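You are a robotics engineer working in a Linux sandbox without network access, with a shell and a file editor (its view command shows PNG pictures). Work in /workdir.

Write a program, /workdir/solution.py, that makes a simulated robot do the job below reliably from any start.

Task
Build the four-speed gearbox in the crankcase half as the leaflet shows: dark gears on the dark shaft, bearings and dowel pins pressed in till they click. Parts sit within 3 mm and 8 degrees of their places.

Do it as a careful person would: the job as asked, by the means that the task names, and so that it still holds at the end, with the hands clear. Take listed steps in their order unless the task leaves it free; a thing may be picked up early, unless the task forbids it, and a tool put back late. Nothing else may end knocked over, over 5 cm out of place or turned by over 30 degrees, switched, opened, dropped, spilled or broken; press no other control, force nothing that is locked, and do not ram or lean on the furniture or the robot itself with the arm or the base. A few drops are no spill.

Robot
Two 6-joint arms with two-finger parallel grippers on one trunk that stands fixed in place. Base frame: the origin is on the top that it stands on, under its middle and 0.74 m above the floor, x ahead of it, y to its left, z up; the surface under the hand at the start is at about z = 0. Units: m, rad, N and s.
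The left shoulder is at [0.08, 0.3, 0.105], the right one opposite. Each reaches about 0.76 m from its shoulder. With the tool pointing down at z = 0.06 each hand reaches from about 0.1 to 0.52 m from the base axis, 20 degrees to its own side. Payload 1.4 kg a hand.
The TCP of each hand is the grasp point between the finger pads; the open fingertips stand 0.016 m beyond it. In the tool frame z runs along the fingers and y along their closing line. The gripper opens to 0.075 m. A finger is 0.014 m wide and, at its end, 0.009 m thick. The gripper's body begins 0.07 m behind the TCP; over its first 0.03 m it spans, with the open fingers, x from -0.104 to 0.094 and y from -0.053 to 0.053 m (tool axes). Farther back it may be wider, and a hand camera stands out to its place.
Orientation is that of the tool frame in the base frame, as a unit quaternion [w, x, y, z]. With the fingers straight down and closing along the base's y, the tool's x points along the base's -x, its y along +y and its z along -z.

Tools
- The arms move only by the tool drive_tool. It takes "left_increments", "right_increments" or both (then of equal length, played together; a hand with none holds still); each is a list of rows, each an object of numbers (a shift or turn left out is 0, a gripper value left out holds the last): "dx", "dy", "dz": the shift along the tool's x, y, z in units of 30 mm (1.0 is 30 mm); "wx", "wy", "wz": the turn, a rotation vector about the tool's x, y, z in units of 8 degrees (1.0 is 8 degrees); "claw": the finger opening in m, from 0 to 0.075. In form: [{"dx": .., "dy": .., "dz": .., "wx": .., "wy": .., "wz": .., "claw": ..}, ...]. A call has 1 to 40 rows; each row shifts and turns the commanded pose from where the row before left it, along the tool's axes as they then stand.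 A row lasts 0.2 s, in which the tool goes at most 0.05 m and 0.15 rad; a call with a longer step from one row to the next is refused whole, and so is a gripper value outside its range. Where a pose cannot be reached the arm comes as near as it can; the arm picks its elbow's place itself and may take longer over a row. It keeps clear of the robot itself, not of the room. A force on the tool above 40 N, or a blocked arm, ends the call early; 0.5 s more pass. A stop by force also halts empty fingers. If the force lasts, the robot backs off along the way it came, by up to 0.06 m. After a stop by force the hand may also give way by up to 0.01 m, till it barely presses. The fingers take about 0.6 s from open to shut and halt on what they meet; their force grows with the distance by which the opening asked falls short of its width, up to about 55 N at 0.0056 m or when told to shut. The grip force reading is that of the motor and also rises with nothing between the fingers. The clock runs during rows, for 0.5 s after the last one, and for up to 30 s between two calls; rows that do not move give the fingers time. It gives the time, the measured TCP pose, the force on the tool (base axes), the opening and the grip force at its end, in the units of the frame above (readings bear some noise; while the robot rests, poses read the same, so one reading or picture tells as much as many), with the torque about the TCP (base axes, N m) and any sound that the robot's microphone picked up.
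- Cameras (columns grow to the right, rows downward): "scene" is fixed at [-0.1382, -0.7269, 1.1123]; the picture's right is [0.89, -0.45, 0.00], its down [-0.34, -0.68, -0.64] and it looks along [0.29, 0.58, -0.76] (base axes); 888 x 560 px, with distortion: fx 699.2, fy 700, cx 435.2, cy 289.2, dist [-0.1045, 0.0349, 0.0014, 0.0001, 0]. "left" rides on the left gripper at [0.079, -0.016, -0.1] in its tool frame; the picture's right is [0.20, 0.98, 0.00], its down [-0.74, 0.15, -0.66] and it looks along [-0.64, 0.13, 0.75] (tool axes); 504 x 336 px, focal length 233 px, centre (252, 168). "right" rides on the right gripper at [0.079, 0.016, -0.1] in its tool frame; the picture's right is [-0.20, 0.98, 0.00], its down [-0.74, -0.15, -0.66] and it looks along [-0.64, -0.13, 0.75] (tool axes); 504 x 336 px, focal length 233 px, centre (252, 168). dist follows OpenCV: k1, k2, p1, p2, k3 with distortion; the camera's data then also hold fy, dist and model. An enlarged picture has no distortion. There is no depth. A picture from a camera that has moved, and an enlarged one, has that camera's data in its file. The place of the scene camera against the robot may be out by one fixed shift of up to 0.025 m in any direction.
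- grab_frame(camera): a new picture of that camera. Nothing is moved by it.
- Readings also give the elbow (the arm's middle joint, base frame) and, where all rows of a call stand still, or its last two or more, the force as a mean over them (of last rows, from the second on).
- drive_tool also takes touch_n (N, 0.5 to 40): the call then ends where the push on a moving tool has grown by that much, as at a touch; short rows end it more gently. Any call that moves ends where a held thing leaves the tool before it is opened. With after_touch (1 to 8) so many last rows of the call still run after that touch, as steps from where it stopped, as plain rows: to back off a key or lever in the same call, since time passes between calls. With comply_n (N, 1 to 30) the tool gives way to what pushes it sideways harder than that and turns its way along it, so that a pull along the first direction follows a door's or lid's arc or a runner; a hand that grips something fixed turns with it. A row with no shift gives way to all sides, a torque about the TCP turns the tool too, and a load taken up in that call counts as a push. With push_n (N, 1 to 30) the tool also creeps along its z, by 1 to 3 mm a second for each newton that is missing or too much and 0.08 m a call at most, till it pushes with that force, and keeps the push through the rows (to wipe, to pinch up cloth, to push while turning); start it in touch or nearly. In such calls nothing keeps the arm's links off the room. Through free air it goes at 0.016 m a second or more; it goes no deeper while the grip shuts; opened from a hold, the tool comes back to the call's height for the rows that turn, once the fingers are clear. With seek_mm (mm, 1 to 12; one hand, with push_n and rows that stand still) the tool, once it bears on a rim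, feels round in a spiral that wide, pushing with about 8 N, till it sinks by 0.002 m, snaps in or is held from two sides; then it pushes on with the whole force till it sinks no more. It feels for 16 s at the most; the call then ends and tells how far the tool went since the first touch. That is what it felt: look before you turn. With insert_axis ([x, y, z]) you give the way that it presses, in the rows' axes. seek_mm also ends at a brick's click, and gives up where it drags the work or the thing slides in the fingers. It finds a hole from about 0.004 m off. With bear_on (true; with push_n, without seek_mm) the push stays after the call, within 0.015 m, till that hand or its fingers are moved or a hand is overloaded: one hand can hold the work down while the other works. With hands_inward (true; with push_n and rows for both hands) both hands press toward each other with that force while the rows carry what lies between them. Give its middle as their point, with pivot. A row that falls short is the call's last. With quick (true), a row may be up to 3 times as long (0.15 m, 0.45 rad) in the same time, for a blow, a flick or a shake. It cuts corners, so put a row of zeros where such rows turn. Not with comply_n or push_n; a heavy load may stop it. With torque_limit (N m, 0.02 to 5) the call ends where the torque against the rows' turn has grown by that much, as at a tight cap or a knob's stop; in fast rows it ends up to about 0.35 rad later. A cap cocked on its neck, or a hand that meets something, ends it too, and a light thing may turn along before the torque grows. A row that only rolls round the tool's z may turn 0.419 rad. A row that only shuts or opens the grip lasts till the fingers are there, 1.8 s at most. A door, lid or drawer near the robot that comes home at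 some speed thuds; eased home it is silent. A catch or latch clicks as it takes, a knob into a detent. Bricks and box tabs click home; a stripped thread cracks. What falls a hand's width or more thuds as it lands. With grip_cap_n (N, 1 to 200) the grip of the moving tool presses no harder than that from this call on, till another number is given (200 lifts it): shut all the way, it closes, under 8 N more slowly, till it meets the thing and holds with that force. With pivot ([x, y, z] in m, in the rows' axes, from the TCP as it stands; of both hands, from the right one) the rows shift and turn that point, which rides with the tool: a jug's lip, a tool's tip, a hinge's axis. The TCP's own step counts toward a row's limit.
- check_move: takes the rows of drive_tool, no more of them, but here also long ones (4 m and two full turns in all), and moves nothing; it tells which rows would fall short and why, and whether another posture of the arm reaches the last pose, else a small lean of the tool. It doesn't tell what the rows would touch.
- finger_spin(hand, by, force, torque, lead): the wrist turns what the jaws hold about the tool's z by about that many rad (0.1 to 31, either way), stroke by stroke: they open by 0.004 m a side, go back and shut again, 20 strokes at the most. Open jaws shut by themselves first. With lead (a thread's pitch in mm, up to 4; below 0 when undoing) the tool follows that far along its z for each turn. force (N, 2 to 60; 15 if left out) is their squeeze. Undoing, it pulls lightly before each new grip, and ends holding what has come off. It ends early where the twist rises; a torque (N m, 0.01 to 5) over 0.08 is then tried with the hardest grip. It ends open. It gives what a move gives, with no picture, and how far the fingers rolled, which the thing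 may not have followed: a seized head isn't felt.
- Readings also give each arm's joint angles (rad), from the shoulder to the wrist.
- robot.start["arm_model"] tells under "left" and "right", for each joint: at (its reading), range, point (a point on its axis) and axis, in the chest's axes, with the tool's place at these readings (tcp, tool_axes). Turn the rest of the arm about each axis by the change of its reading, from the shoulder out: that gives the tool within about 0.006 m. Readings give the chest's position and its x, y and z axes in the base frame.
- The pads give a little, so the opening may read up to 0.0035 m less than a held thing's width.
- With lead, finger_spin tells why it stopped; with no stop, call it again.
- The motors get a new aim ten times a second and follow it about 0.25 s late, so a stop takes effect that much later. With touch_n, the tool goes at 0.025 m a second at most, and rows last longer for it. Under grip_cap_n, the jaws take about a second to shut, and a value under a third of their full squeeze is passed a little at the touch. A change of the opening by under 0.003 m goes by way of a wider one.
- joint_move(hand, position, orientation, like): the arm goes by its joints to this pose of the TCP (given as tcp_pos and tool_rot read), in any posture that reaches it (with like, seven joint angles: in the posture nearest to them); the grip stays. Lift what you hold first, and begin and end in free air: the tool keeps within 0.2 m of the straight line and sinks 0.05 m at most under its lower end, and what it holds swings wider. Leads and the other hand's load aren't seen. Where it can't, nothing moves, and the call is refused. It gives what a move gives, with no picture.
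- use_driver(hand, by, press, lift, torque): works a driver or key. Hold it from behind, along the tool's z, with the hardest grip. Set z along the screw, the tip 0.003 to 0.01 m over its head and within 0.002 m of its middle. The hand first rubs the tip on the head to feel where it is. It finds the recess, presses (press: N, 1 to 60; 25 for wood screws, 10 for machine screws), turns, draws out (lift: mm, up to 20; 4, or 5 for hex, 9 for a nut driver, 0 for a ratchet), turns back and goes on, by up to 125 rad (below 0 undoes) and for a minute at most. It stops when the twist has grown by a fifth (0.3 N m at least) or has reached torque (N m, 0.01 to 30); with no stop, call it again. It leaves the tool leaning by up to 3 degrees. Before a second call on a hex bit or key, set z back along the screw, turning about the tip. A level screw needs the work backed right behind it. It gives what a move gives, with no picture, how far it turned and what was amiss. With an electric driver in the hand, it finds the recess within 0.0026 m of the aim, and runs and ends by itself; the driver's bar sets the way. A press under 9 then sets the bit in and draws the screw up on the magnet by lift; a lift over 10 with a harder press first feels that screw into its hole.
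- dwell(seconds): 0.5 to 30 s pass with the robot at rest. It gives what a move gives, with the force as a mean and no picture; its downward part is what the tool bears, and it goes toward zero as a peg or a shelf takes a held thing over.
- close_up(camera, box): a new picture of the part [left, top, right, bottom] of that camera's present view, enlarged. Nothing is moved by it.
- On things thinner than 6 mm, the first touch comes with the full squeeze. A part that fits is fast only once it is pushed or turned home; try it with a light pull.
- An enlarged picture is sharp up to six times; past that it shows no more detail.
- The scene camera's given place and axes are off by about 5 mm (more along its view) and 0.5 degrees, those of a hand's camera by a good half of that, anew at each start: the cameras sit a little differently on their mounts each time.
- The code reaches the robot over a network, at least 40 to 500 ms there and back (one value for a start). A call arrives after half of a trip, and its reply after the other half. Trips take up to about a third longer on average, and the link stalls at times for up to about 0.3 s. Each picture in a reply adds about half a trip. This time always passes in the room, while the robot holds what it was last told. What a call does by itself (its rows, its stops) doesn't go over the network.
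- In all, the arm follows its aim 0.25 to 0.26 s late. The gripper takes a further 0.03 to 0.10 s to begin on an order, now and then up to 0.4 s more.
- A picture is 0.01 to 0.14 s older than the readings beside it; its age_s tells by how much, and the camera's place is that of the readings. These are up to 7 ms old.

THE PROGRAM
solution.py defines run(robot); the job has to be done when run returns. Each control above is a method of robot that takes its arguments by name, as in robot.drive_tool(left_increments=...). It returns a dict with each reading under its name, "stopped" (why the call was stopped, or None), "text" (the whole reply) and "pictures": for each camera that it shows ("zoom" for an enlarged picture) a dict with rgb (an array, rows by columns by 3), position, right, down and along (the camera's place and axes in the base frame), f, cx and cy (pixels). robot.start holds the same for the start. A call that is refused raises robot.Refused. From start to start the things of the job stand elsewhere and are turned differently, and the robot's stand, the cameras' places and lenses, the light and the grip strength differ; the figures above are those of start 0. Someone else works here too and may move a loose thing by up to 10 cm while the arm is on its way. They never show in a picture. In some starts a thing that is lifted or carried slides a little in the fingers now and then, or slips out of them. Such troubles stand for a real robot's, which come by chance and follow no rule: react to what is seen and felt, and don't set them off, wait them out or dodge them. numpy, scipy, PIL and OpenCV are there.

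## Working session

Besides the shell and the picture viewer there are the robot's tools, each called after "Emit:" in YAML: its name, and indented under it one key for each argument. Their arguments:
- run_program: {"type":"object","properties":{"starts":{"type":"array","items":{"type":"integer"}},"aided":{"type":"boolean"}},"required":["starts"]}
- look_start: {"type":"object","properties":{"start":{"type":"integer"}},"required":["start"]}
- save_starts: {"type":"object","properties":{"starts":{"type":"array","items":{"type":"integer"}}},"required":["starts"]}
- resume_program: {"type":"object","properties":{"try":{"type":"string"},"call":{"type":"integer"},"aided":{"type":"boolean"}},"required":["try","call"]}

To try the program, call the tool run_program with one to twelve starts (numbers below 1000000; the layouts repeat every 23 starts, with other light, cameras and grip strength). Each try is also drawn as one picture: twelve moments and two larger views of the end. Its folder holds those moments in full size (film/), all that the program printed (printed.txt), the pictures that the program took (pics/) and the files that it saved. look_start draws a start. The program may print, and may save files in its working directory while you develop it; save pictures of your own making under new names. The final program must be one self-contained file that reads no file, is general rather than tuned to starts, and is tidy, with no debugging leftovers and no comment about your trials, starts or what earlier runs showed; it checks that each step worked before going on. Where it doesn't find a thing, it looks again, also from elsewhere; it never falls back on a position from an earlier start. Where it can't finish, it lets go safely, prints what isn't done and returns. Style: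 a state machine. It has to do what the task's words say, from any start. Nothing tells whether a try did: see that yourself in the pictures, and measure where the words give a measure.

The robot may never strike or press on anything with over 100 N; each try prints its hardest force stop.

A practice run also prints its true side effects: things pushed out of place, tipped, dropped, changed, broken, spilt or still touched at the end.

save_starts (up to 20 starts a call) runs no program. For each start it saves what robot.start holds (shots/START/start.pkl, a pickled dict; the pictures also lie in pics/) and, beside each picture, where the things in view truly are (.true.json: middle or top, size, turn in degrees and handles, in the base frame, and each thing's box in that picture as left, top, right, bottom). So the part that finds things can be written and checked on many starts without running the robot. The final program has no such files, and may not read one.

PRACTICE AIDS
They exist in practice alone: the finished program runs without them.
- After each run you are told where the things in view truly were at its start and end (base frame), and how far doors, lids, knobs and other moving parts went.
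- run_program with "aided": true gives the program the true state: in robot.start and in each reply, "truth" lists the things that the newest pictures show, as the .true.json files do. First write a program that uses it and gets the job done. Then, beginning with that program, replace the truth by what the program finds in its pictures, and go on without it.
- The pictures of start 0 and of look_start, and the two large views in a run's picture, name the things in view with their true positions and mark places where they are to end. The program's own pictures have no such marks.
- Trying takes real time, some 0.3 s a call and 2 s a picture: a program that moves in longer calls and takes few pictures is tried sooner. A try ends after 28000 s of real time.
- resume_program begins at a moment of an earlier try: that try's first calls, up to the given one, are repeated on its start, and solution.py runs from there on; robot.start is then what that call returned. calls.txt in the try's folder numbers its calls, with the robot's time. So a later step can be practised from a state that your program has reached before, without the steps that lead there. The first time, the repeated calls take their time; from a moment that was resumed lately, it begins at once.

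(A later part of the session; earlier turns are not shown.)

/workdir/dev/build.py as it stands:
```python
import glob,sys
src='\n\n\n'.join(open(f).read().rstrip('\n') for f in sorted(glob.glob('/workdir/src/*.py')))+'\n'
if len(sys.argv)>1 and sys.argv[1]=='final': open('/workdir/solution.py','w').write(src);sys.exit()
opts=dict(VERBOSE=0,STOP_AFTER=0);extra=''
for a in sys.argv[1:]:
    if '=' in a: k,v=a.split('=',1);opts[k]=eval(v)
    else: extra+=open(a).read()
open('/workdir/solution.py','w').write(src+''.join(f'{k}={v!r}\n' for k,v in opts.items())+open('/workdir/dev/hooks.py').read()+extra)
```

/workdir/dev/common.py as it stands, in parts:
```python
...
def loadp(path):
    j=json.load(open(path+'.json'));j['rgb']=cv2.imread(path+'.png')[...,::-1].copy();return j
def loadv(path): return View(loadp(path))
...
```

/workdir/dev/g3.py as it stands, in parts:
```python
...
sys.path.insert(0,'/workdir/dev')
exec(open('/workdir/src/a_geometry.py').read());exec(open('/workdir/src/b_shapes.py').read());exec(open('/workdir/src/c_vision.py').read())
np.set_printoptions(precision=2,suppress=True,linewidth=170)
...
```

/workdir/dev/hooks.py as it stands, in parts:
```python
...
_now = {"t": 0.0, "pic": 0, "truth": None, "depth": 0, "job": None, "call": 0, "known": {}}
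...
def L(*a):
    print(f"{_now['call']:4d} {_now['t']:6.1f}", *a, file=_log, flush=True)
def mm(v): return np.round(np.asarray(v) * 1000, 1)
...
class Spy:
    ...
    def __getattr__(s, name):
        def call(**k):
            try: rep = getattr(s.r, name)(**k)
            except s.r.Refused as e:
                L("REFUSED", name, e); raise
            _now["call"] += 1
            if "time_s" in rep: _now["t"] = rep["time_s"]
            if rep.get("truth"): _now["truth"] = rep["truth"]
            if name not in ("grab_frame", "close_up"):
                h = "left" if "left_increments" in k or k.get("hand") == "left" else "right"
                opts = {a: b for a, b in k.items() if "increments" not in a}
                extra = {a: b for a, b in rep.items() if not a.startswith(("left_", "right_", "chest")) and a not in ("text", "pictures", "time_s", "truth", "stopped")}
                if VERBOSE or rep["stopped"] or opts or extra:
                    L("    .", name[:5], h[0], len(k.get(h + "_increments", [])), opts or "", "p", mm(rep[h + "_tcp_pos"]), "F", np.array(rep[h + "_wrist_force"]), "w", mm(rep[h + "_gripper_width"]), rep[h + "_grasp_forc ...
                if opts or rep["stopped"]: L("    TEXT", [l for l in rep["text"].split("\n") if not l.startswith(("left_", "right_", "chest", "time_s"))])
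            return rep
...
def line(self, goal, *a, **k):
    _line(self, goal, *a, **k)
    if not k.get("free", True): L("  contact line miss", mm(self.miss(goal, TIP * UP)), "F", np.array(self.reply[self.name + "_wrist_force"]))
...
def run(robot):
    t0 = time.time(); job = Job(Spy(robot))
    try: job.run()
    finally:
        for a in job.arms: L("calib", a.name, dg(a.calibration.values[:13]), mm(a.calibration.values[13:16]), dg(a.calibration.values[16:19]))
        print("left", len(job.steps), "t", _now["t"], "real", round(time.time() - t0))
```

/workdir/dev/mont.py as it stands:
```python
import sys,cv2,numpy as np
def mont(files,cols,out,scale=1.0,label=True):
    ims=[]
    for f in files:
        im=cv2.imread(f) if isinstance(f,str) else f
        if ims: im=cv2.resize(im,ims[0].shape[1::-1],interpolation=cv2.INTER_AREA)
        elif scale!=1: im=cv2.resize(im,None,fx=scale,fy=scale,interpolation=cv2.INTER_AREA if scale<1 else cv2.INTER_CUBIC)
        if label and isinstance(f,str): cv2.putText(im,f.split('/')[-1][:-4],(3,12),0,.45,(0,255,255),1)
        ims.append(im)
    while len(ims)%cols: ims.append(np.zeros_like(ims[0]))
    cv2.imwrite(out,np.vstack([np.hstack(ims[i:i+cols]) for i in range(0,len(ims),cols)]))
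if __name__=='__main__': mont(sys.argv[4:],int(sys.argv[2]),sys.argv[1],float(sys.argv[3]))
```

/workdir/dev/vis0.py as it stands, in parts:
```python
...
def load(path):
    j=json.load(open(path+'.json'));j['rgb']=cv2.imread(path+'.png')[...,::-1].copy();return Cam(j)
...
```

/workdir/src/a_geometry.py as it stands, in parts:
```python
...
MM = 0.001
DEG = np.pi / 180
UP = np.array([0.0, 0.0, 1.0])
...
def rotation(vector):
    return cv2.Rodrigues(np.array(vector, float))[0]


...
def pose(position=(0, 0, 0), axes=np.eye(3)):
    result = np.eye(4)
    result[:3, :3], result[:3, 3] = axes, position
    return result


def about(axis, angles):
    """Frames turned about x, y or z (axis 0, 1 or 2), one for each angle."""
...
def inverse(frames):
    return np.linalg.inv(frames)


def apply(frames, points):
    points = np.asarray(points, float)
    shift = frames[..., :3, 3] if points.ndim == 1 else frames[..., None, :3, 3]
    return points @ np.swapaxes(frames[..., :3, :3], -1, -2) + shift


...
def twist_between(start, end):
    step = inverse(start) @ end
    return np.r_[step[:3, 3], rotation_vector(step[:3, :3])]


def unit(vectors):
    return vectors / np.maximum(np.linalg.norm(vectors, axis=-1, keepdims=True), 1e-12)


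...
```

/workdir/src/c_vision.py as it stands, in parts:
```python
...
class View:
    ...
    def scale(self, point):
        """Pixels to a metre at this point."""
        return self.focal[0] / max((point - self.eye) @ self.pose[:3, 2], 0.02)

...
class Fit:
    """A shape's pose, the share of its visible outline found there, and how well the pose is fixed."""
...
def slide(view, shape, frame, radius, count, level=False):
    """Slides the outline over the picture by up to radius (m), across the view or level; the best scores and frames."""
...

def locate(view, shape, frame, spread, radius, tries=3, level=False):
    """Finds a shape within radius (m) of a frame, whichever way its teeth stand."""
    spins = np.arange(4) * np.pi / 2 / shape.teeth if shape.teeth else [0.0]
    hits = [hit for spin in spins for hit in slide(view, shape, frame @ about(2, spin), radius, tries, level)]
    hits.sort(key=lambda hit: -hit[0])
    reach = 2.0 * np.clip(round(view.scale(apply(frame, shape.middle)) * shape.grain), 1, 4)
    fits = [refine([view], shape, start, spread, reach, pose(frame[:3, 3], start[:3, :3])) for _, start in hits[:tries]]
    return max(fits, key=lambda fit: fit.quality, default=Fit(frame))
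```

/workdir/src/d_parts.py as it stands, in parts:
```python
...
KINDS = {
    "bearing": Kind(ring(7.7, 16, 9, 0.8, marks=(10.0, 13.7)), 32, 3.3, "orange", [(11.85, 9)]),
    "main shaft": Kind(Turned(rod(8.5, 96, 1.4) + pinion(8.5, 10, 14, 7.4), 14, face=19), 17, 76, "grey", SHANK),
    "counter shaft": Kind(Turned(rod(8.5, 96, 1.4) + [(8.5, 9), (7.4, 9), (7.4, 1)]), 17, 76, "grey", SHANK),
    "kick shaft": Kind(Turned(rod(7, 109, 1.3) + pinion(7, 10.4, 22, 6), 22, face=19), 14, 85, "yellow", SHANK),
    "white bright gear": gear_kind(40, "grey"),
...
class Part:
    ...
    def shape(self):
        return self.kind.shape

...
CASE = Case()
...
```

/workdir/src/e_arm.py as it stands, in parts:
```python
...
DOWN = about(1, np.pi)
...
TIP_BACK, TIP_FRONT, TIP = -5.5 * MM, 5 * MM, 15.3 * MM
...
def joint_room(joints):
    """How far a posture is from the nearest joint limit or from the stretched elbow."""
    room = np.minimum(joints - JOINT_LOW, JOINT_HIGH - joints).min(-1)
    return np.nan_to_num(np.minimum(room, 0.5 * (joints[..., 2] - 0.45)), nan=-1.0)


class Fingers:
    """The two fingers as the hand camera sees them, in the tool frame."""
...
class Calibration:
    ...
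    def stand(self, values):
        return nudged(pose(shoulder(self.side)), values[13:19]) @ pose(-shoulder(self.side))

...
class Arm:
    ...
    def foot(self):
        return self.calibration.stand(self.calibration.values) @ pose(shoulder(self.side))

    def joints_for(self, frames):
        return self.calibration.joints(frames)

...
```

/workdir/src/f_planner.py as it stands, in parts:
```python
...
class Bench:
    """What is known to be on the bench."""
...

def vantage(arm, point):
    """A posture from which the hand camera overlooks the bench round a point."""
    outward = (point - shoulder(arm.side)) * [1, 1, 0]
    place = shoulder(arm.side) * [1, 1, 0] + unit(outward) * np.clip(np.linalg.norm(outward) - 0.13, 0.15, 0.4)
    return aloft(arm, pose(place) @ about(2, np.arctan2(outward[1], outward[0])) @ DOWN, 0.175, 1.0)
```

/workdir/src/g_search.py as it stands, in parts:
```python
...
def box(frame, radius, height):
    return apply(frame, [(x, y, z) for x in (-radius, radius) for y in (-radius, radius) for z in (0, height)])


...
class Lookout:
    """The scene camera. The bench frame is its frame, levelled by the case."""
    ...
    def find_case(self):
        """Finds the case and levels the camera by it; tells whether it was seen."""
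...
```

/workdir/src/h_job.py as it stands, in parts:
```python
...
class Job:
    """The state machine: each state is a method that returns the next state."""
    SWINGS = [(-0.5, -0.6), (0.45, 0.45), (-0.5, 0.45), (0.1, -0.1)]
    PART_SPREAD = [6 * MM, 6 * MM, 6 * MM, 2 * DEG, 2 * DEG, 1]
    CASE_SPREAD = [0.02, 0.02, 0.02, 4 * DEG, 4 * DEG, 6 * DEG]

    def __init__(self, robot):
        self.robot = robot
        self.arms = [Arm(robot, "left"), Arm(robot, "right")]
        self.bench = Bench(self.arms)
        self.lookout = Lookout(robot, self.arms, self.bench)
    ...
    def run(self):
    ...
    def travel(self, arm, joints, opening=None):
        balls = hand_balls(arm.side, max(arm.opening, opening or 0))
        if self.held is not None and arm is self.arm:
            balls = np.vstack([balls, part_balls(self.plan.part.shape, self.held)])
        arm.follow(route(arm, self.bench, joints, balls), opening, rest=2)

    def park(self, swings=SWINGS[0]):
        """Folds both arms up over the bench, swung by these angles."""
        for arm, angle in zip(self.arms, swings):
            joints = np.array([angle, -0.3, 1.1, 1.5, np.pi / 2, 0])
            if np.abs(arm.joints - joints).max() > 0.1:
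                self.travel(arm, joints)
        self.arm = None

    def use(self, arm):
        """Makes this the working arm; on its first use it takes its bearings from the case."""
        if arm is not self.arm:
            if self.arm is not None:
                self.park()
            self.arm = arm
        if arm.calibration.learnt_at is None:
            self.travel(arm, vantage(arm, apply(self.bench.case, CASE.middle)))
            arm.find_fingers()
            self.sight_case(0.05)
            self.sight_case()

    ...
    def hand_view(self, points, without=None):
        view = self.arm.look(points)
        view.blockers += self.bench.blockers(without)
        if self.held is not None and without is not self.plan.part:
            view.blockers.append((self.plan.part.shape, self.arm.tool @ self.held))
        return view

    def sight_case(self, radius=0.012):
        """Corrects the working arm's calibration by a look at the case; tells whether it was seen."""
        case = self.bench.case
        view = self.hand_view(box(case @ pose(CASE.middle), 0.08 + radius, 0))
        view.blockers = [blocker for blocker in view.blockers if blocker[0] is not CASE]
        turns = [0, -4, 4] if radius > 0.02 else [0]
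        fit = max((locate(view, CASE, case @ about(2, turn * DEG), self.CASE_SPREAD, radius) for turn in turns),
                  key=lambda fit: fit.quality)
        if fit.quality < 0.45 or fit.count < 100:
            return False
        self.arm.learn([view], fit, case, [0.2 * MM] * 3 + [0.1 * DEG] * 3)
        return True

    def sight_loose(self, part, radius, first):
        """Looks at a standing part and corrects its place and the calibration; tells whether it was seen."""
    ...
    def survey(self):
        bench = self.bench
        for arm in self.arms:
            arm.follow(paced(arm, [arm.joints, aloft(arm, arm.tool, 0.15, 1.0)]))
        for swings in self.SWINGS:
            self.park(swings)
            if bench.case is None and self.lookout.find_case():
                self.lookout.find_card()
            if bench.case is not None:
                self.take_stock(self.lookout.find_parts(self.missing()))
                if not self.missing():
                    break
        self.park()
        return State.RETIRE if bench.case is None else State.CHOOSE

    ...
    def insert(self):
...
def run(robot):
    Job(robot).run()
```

View /workdir/dev/a.png

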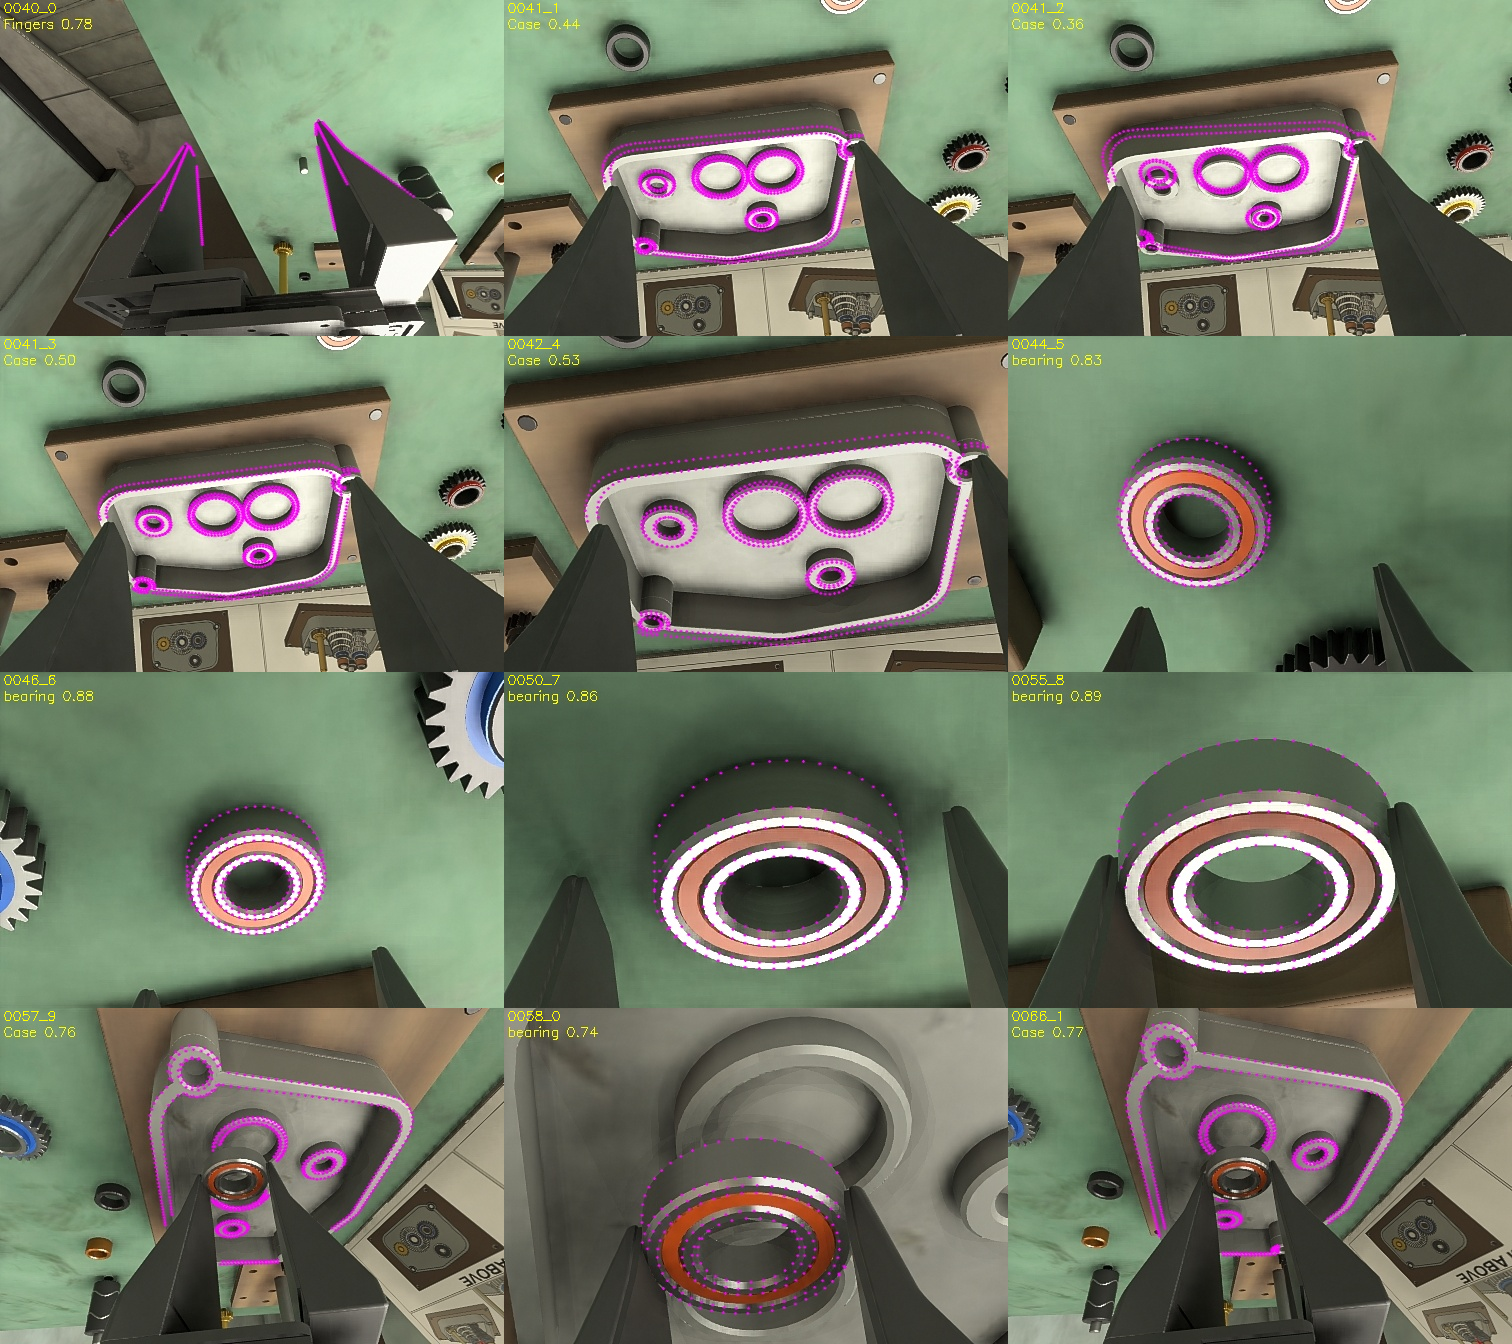

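```bash
cd /workdir && python3 - <<'EOF'
p='/workdir/src/c_vision.py';s=open(p).read()
i=s.index('def locate(')
s=s[:i]+'''def variants(view, shape, frame, angle, share):
    """The frame, also tipped toward the camera and spun by an angle, and nearer or farther by a share."""
    middle, steps = apply(frame, shape.middle), (0, -1, 1)
    return [pose(middle + (middle - view.eye) * share * far, rotation(view.pose[:3, 0] * angle * tip))
            @ pose(-middle) @ frame @ about(2, angle * spin) for far in steps for tip in steps for spin in steps]


def locate(view, shape, frame, spread, radius, tries=3, level=False, starts=None):
    """Finds a shape within radius (m) of a frame or of other starts, whichever way its teeth stand."""
    spins = np.arange(4) * np.pi / 2 / shape.teeth if shape.teeth else [0.0]
    hits = [hit for start in starts or [frame] for spin in spins
            for hit in slide(view, shape, start @ about(2, spin), radius, tries, level)]
    hits.sort(key=lambda hit: -hit[0])
    reach = 2.0 * np.clip(round(view.scale(apply(frame, shape.middle)) * shape.grain), 1, 4)
    fits = [refine([view], shape, start, spread, reach, frame @ about(2, twist_between(frame, start)[5]))
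            for _, start in hits[:tries]]
    best = max(fits, key=lambda fit: fit.quality, default=Fit(frame))
    if best.quality > 0.35 and not level:
        prior = frame @ about(2, twist_between(frame, best.frame)[5])
        best = max(best, refine([view], shape, best.frame, spread, 1.5 * reach, prior), key=lambda fit: fit.quality)
    return best
'''
open(p,'w').write(s)
EOF
cat > dev/s6.py <<'EOF'
from common import *
C=pose([.3496,-.2815,0])@about(2,-.5*DEG)
for n in('041_zoom','041_right','042_zoom'):
    try: v=loadv('runs/008_start2/pics/'+n)
    except: continue
    mount=pose([.079,.0165,-.1005],np.array([[-.202,.9794,0],[-.738,-.1524,-.657],[-.6433,-.1326,.754]]).T)
    v.blockers=[(Fingers(.075),v.pose@inverse(mount))]
    for st in(None,variants(v,CASE,C,4*DEG,.05)):
        t=time.time();f=locate(v,CASE,C,[.02]*3+[4*DEG]*2+[6*DEG],.05,6,starts=st);print(n,f.quality,f.count,twist_between(C,f.frame)*[1e3,1e3,1e3,57,57,57],time.time()-t)
class Rb:
    def __init__(s,r,a,b): s.start=dict(pictures=dict(scene=loadp(r+'000_scene')));s.a,s.b=loadp(r+a),loadp(r+b)
    def grab_frame(s,camera): return dict(pictures=dict(scene=s.a))
    def close_up(s,camera,box): return dict(pictures=dict(zoom=s.b))
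_r=refine
def refine(*a,**k):
    f=_r(*a,**k);print(round(f.quality,2),f.count,f.frame[:3,3]*1000,end=';');return f
ims=[]
for a,b in(('006_scene','007_zoom'),('011_scene','012_zoom')):
    r=Rb('runs/008_start0/pics/',a,b);l=Lookout(r,[],Bench([]));print(l.find_case());ims+=[r.a['rgb'][...,::-1].copy(),r.b['rgb'][...,::-1].copy()]
mont(ims,2,'dev/a.png',.8)
EOF
python3 dev/s6.py
```

```text
False
False
```

```bash
cd /workdir && ls runs/008_start2/pics | sed -n 60,110p | grep png | tr '\n' ' '; cat runs/008_start0/pics/006_scene.json | head -c 900; grep -n "def find_case" -A22 src/g_search.py
```

```text
049_zoom.png 055_right.png 056_zoom.png 057_zoom.png 060_zoom.png 062_zoom.png 067_zoom.png 073_zoom.png 076_zoom.png 077_zoom.png 086_zoom.png 087_zoom.png 097_zoom.png 098_zoom.png 111_zoom.png 112_zoom.png {"position": [-0.1382, -0.7269, 1.1123], "right": [0.8947, -0.4467, 0.0], "down": [-0.3415, -0.684, -0.6446], "along": [0.2879, 0.5767, -0.7645], "f": 699.2, "cx": 435.2, "cy": 289.2, "fy": 700.0, "dist": [-0.1045, 0.0349, 0.0014, 0.0001, 0], "model": "radial", "age_s": 0.089}105:    def find_case(self):
106-        """Finds the case and levels the camera by it; tells whether it was seen."""
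107-        view = self.look()
108-        anchors = [pose([x, y, 0]) @ about(2, yaw * DEG) for x in (0.28, 0.44) for y in np.arange(-0.56, 0.5, 0.16)
109-                   for yaw in range(-24, 25, 6)]
110-        anchors = [frame for frame in anchors if view.contains(view.project(frame[:3, 3]))]
111-        hits = sorted((hit for frame in anchors for hit in slide(view, CASE, frame, 0.09, 2, level=True)),
112-                      key=lambda hit: -hit[0])
113-        fits = [refine([view], CASE, frame, self.CASE_SPREAD, 2) for _, frame in hits[:10]]
114-        if not fits:
115-            return False
116-        frame = max(fits, key=lambda fit: (fit.quality - 0.45) * fit.count).frame
117-        fit = refine([self.look(box(frame @ pose(CASE.middle), 0.1, 0))], CASE, frame, self.CASE_SPREAD, 6)
118-        if fit.quality < 0.55 or fit.count < 300:
119-            return False
120-        self.bench.case = upright(raised(fit.frame, -fit.frame[2, 3]))
121-        self.whole.pose = self.bench.case @ inverse(fit.frame) @ self.whole.pose
122-        return True
123-
124-    def find_card(self):
125-        """Finds the foot of the leaflet's card: the first long edge on the bench behind the case."""
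126-        behind, beside = np.arange(0.115, 0.27, 2 * MM), np.arange(-0.34, 0.34, 5 * MM)
127-        places = np.stack(np.meshgrid(behind, beside, [0.0], indexing="ij"), -1)[:, :, 0] + self.bench.case[:3, 3]
```

View /workdir/dev/a.png

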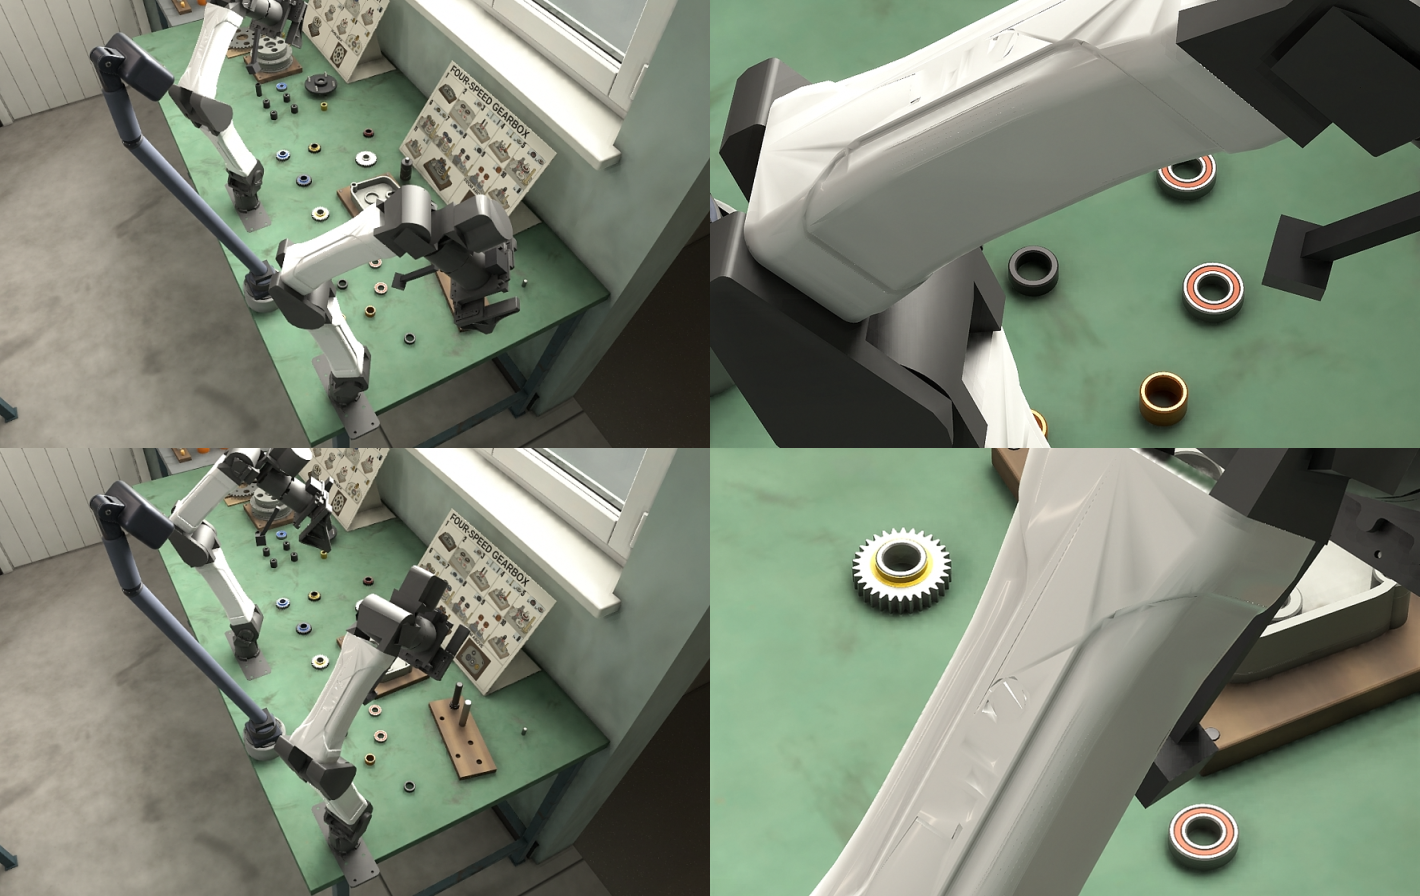

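```bash
cd /workdir && python3 - <<'EOF'
import pickle,sys
sys.path.insert(0,'dev')
from mont import mont
ims=[]
for i in range(12):
    s=pickle.load(open(f'shots/{i}/start.pkl','rb'));p=s['pictures']['scene'];ims.append(p['rgb'][...,::-1].copy());print(i,[round(float(x),2) for x in p['position']],end=' ')
mont(ims,3,'dev/a.png',.6)
EOF
```

```text
0 [-0.14, -0.73, 1.11] 1 [-0.15, -0.4, 0.9] 2 [-0.07, 0.38, 0.94] 3 [-0.07, 0.39, 0.86] 4 [-0.01, -0.29, 0.92] 5 [-0.1, -0.35, 0.94] 6 [0.02, 0.45, 0.85] 7 [0.03, 0.32, 0.99] 8 [0.08, 0.38, 0.91] 9 [-0.4, -0.69, 0.86] 10 [0.05, 0.39, 0.99] 11 [-0.13, -0.32, 1.51] 
```

View /workdir/dev/a.png

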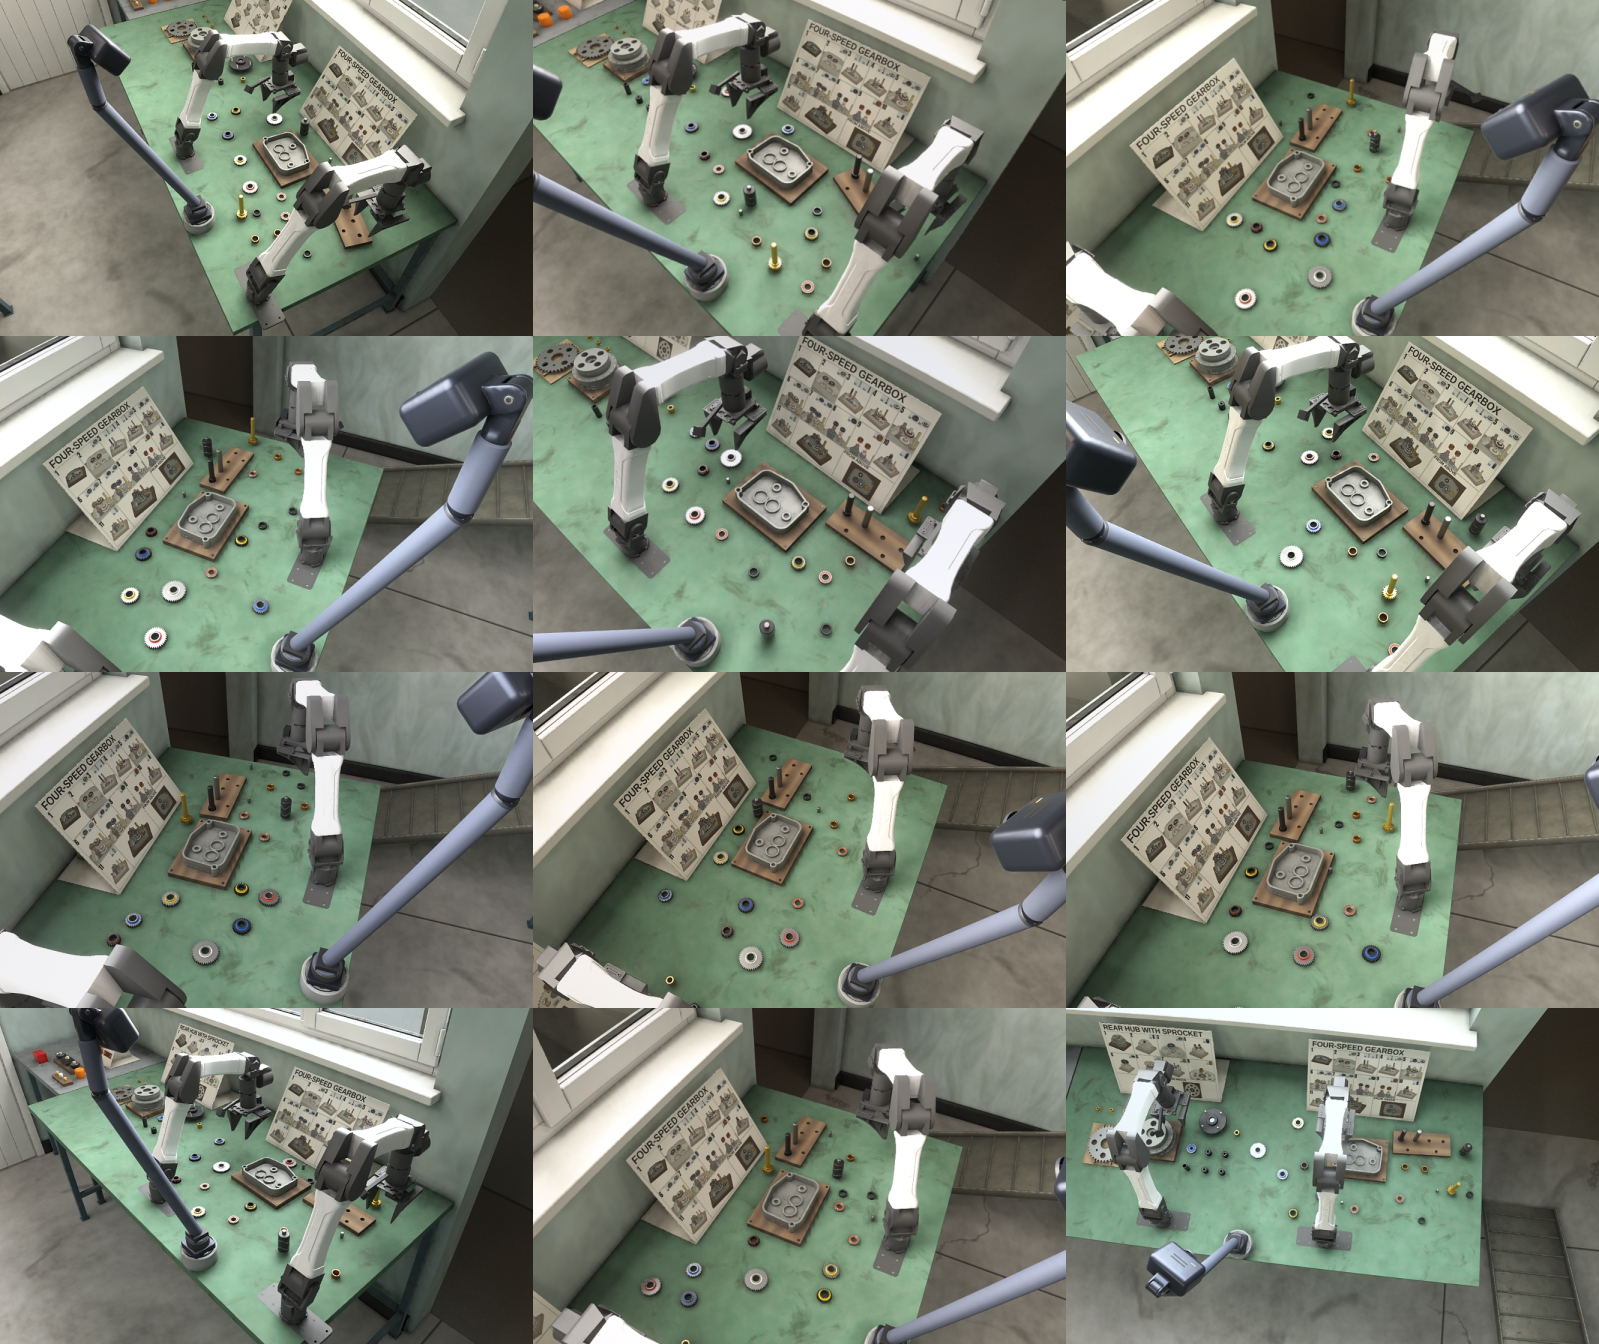

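```bash
cd /workdir && python3 - <<'EOF'
p='/workdir/src/h_job.py';s=open(p).read()
s=s.replace("SWINGS = [(-0.5, -0.6), (0.45, 0.45), (-0.5, 0.45), (0.1, -0.1)]","SWINGS = [-1.7, -0.6, 0.4]")
s=s.replace('''    def park(self, swings=SWINGS[0]):
        """Folds both arms up over the bench, swung by these angles."""
        for arm, angle in zip(self.arms, swings):
            joints = np.array([angle, -0.3, 1.1, 1.5, np.pi / 2, 0])
''','''    def park(self, inward=-0.6):
        """Folds both arms up high, swung inward by an angle."""
        for arm in self.arms:
            joints = np.array([inward, -0.3, 1.1, 1.5, np.pi / 2, 0])
''')
s=s.replace('''        turns = [0, -4, 4] if radius > 0.02 else [0]
        fit = max((locate(view, CASE, case @ about(2, turn * DEG), self.CASE_SPREAD, radius) for turn in turns),
                  key=lambda fit: fit.quality)
        if fit.quality < 0.45 or fit.count < 100:
            return False
''','''        fit = locate(view, CASE, case, self.CASE_SPREAD, radius)
        if fit.quality < 0.7:
            fit = locate(view, CASE, case, self.CASE_SPREAD, radius, 6, starts=variants(view, CASE, case, 4 * DEG, 0.05))
        if fit.quality < 0.56 or fit.count < 100:
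            return False
''')
s=s.replace("self.travel(arm, vantage(arm, apply(self.bench.case, CASE.middle)))","self.travel(arm, vantage(arm, apply(self.bench.case, CASE.middle), 0.18))")
s=s.replace('''        for swings in self.SWINGS:
            self.park(swings)
''','''        for inward in self.SWINGS:
            self.park(inward)
''')
open(p,'w').write(s)
p='/workdir/src/f_planner.py';s=open(p).read()
s=s.replace("def vantage(arm, point):","def vantage(arm, point, height):").replace("@ DOWN, 0.175, 1.0)","@ DOWN, height, 1.0)")
open(p,'w').write(s)
p='/workdir/dev/hooks.py';s=open(p).read()
s=s.replace('''if not a.startswith(("left_", "right_", "chest")) and''','''if not a.startswith(("left", "right", "chest")) and''').replace('''if not l.startswith(("left_", "right_", "chest", "time_s"))''','''if not l.startswith(("left", "right", "chest", "time_s", "truth"))''')
s=s.replace('''    try: job.run()
''','''    import contextlib, io
    try:
        with contextlib.redirect_stdout(io.StringIO()) as out: job.run()
        L(out.getvalue()[:300])
''')
open(p,'w').write(s)
EOF
sed -i "s/for n in('041_zoom','041_right','042_zoom')/for n in('056_zoom','057_zoom')/; /^class Rb/,\$d" dev/s6.py && python3 dev/s6.py
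cat > dev/x1.py <<'EOF'
Job.SWINGS=[-1.7]
KINDS['bearing'].grip=5*MM
_choose=Job.choose
def choose(self):
    if not _now.get('did'):
        _now['did']=1;b=self.bench
        arm=self.arms[0] if b.case[1,3]>0 else self.arms[1];self.use(arm)
        # touch the case floor, in a free corner, at several tilts
        P=apply(b.case,np.array([-.022,-.03,0.0]))
        part=min((p for p in b.loose if 'bright gear' in p.name),key=lambda p:abs(np.linalg.norm(p.place-arm.foot[:2,3])-.33))
        out=unit((part.frame[:3,3]-arm.foot[:3,3])*[1,1,0]);az=np.arctan2(out[1],out[0])
        for tilt in(-15,0,10,20,35):
            F=lambda z:pose([*(part.place+out[:2]*(part.shape.radius+.012)*(1 if tilt<0 else 0)+(0 if tilt<0 else 0)),z])@about(2,az)@about(1,-tilt*DEG)@DOWN@pose(-TIP*UP)
            G=lambda z:pose([*part.place,z])@about(2,az)@about(1,-tilt*DEG)@DOWN@pose(-TIP*UP)
            if joint_room(arm.joints_for(G(.035)))<.02: continue
            self.travel(arm,arm.joints_for(G(.035)),.075);self.sight_loose(part,.02,False)
            arm.line(G(.008),rest=1);arm.line(G(-.004),stride=.002,rest=2,free=False)
            v=self.hand_view(box(part.frame,part.shape.radius+.006,.015),part);f=locate(v,part.shape,part.frame,[.006]*3+[5*DEG]*2+[1],.008)
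            T=inverse(f.frame)@arm.tool;L('TOUCH',tilt,'tool z in part',mm(T[2,3]),'row',np.round(T[2,:3],4).tolist(),'tip centre',mm(apply(T,TIP*UP)[2]))
            arm.line(G(.035))
    return _choose(self)
Job.choose=choose
EOF
python3 dev/build.py VERBOSE=1 STOP_AFTER=4 dev/x1.py
```

```text
056_zoom 0.54349670255196 893 [-12.27 -20.21 -13.84  -1.67   4.47   2.1 ] 0.6733624935150146
056_zoom 0.7509361320820581 864 [-12.28 -20.24 -12.33  -1.52   6.97   2.06] 0.9367403984069824
057_zoom 0.5231534909292377 890 [-12.4  -20.01 -13.74  -1.98   4.53   1.75] 0.6868808269500732
057_zoom 0.806215839950033 860 [-12.48 -20.25 -12.12  -1.52   7.05   2.07] 0.9610893726348877
```

Emit:
run_program:
  starts: [0,2]
  aided: true

```text
start 0: the program ran to its end; ended at 113 s after 44 calls; force stops 0; side effects: none; picture: runs/009_start0/film.png
truly, at the start (base frame, m): dark main shaft middle [0.454, -0.117, 0.054], turned -103.0 degrees; bright counter shaft middle [0.442, -0.17, 0.054], turned -103.0 degrees; shift drum middle [0.491, 0.189, 0.041], turned 25.0 degrees; kick starter shaft middle [0.128, -0.043, 0.055], turned -97.0 degrees; white-ringed bright gear middle [0.428, 0.307, 0.008], turned 132.0 degrees; red-ringed bright gear middle [0.2, 0.047, 0.008], turned -175.0 degrees; red-ringed dark gear middle [0.488, 0.405, 0.008], turned -76.0 degrees; yellow-ringed bright gear middle [0.221, 0.172, 0.008], turned -97.0 degrees; yellow-ringed dark gear middle [0.314, 0.418, 0.008], turned 12.0 degrees; blue-ringed bright gear middle [0.218, 0.43, 0.008], turned -145.0 degrees; blue-ringed dark gear middle [0.232, 0.308, 0.008], turned -35.0 degrees; spacer ring middle [0.245, -0.255, 0.005], turned 31.0 degrees; bronze bush middle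 [0.127, -0.142, 0.007], turned 177.0 degrees; spacer ring middle [0.175, -0.056, 0.005], turned 90.0 degrees; bronze bush middle [0.198, -0.154, 0.007], turned -169.0 degrees; shaft bearing middle [0.252, -0.108, 0.005], turned -18.0 degrees
truly, at the end (base frame, m): bright counter shaft middle [0.442, -0.17, 0.054], turned -103.0 degrees; shift drum middle [0.491, 0.189, 0.041], turned 25.0 degrees; white-ringed bright gear middle [0.428, 0.307, 0.008], turned 132.0 degrees; red-ringed bright gear middle [0.2, 0.047, 0.008], turned -175.0 degrees; red-ringed dark gear middle [0.488, 0.405, 0.008], turned -76.0 degrees; yellow-ringed bright gear middle [0.221, 0.172, 0.008], turned -97.0 degrees; yellow-ringed dark gear middle [0.314, 0.418, 0.008], turned 12.0 degrees; blue-ringed bright gear middle [0.218, 0.43, 0.008], turned -145.0 degrees; blue-ringed dark gear middle [0.232, 0.308, 0.008], turned -35.0 degrees; spacer ring middle [0.245, -0.255, 0.005], turned 31.0 degrees; spacer ring middle [0.175, -0.056, 0.005], turned 90.0 degrees; bronze bush middle [0.198, -0.154, 0.007], turned -169.0 degrees; shaft bearing middle [0.252, -0.108, 0.005], turned -18.0 degrees; dowel pin middle [0.504, 0.027, 0.011], turned 135.0 degrees; shaft bearing middle [0.276, -0.034, 0.005], turned 122.0 degrees; dowel pin middle [0.567, -0.254, 0.011], turned 79.0 degrees
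left 19 t 113.3 real 150

start 2: the program ran to its end; ended at 161 s after 78 calls; force stops 0; side effects: none; picture: runs/009_start2/film.png
truly, at the start (base frame, m): dark main shaft middle [0.444, -0.455, 0.054], turned -88.0 degrees; bright counter shaft middle [0.446, -0.51, 0.054], turned -88.0 degrees; shift drum middle [0.219, -0.521, 0.041], turned 49.0 degrees; kick starter shaft middle [0.385, -0.704, 0.055], turned 8.0 degrees; white-ringed bright gear middle [0.167, -0.051, 0.008], turned -150.0 degrees; red-ringed bright gear middle [0.298, 0.084, 0.008], turned 122.0 degrees; red-ringed dark gear middle [0.389, -0.103, 0.008], turned 167.0 degrees; yellow-ringed bright gear middle [0.458, -0.095, 0.008], turned -120.0 degrees; yellow-ringed dark gear middle [0.326, -0.073, 0.008], turned -33.0 degrees; blue-ringed bright gear middle [0.222, -0.275, 0.008], turned 25.0 degrees; blue-ringed dark gear middle [0.213, -0.151, 0.008], turned 86.0 degrees; spacer ring middle [0.266, -0.34, 0.005], turned 173.0 degrees; bronze bush middle [0.234, -0.425, 0.007], turned -176.0 degrees; spacer ring middle [0.535, -0.679, 0.005], turned -105.0 degrees; bronze bush middle [0.126, -0.424, 0.007], turned 70.0 degrees; shaft bearing middle [0.246, -0.211, 0.005], turned 117.0 degrees
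truly, at the end (base frame, m): dark main shaft middle [0.444, -0.455, 0.054], turned -88.0 degrees; bright counter shaft middle [0.446, -0.51, 0.054], turned -88.0 degrees; shift drum middle [0.219, -0.521, 0.041], turned 49.0 degrees; kick starter shaft middle [0.385, -0.704, 0.055], turned 8.0 degrees; white-ringed bright gear middle [0.167, -0.051, 0.008], turned -150.0 degrees; red-ringed bright gear middle [0.298, 0.084, 0.008], turned 122.0 degrees; red-ringed dark gear middle [0.389, -0.103, 0.008], turned 167.0 degrees; yellow-ringed bright gear middle [0.458, -0.095, 0.008], turned -120.0 degrees; yellow-ringed dark gear middle [0.326, -0.073, 0.008], turned -33.0 degrees; blue-ringed bright gear middle [0.222, -0.275, 0.008], turned 25.0 degrees; blue-ringed dark gear middle [0.213, -0.151, 0.008], turned 86.0 degrees; spacer ring middle [0.266, -0.34, 0.005], turned 173.0 degrees; bronze bush middle [0.234, -0.425, 0.007], turned -176.0 degrees; spacer ring middle [0.535, -0.679, 0.005], turned -105.0 degrees; shaft bearing middle [0.36, -0.258, 0.031], turned 56.0 degrees; dowel pin middle [0.551, -0.493, 0.011], turned 12.0 degrees
left 18 t 161.0 real 214
```

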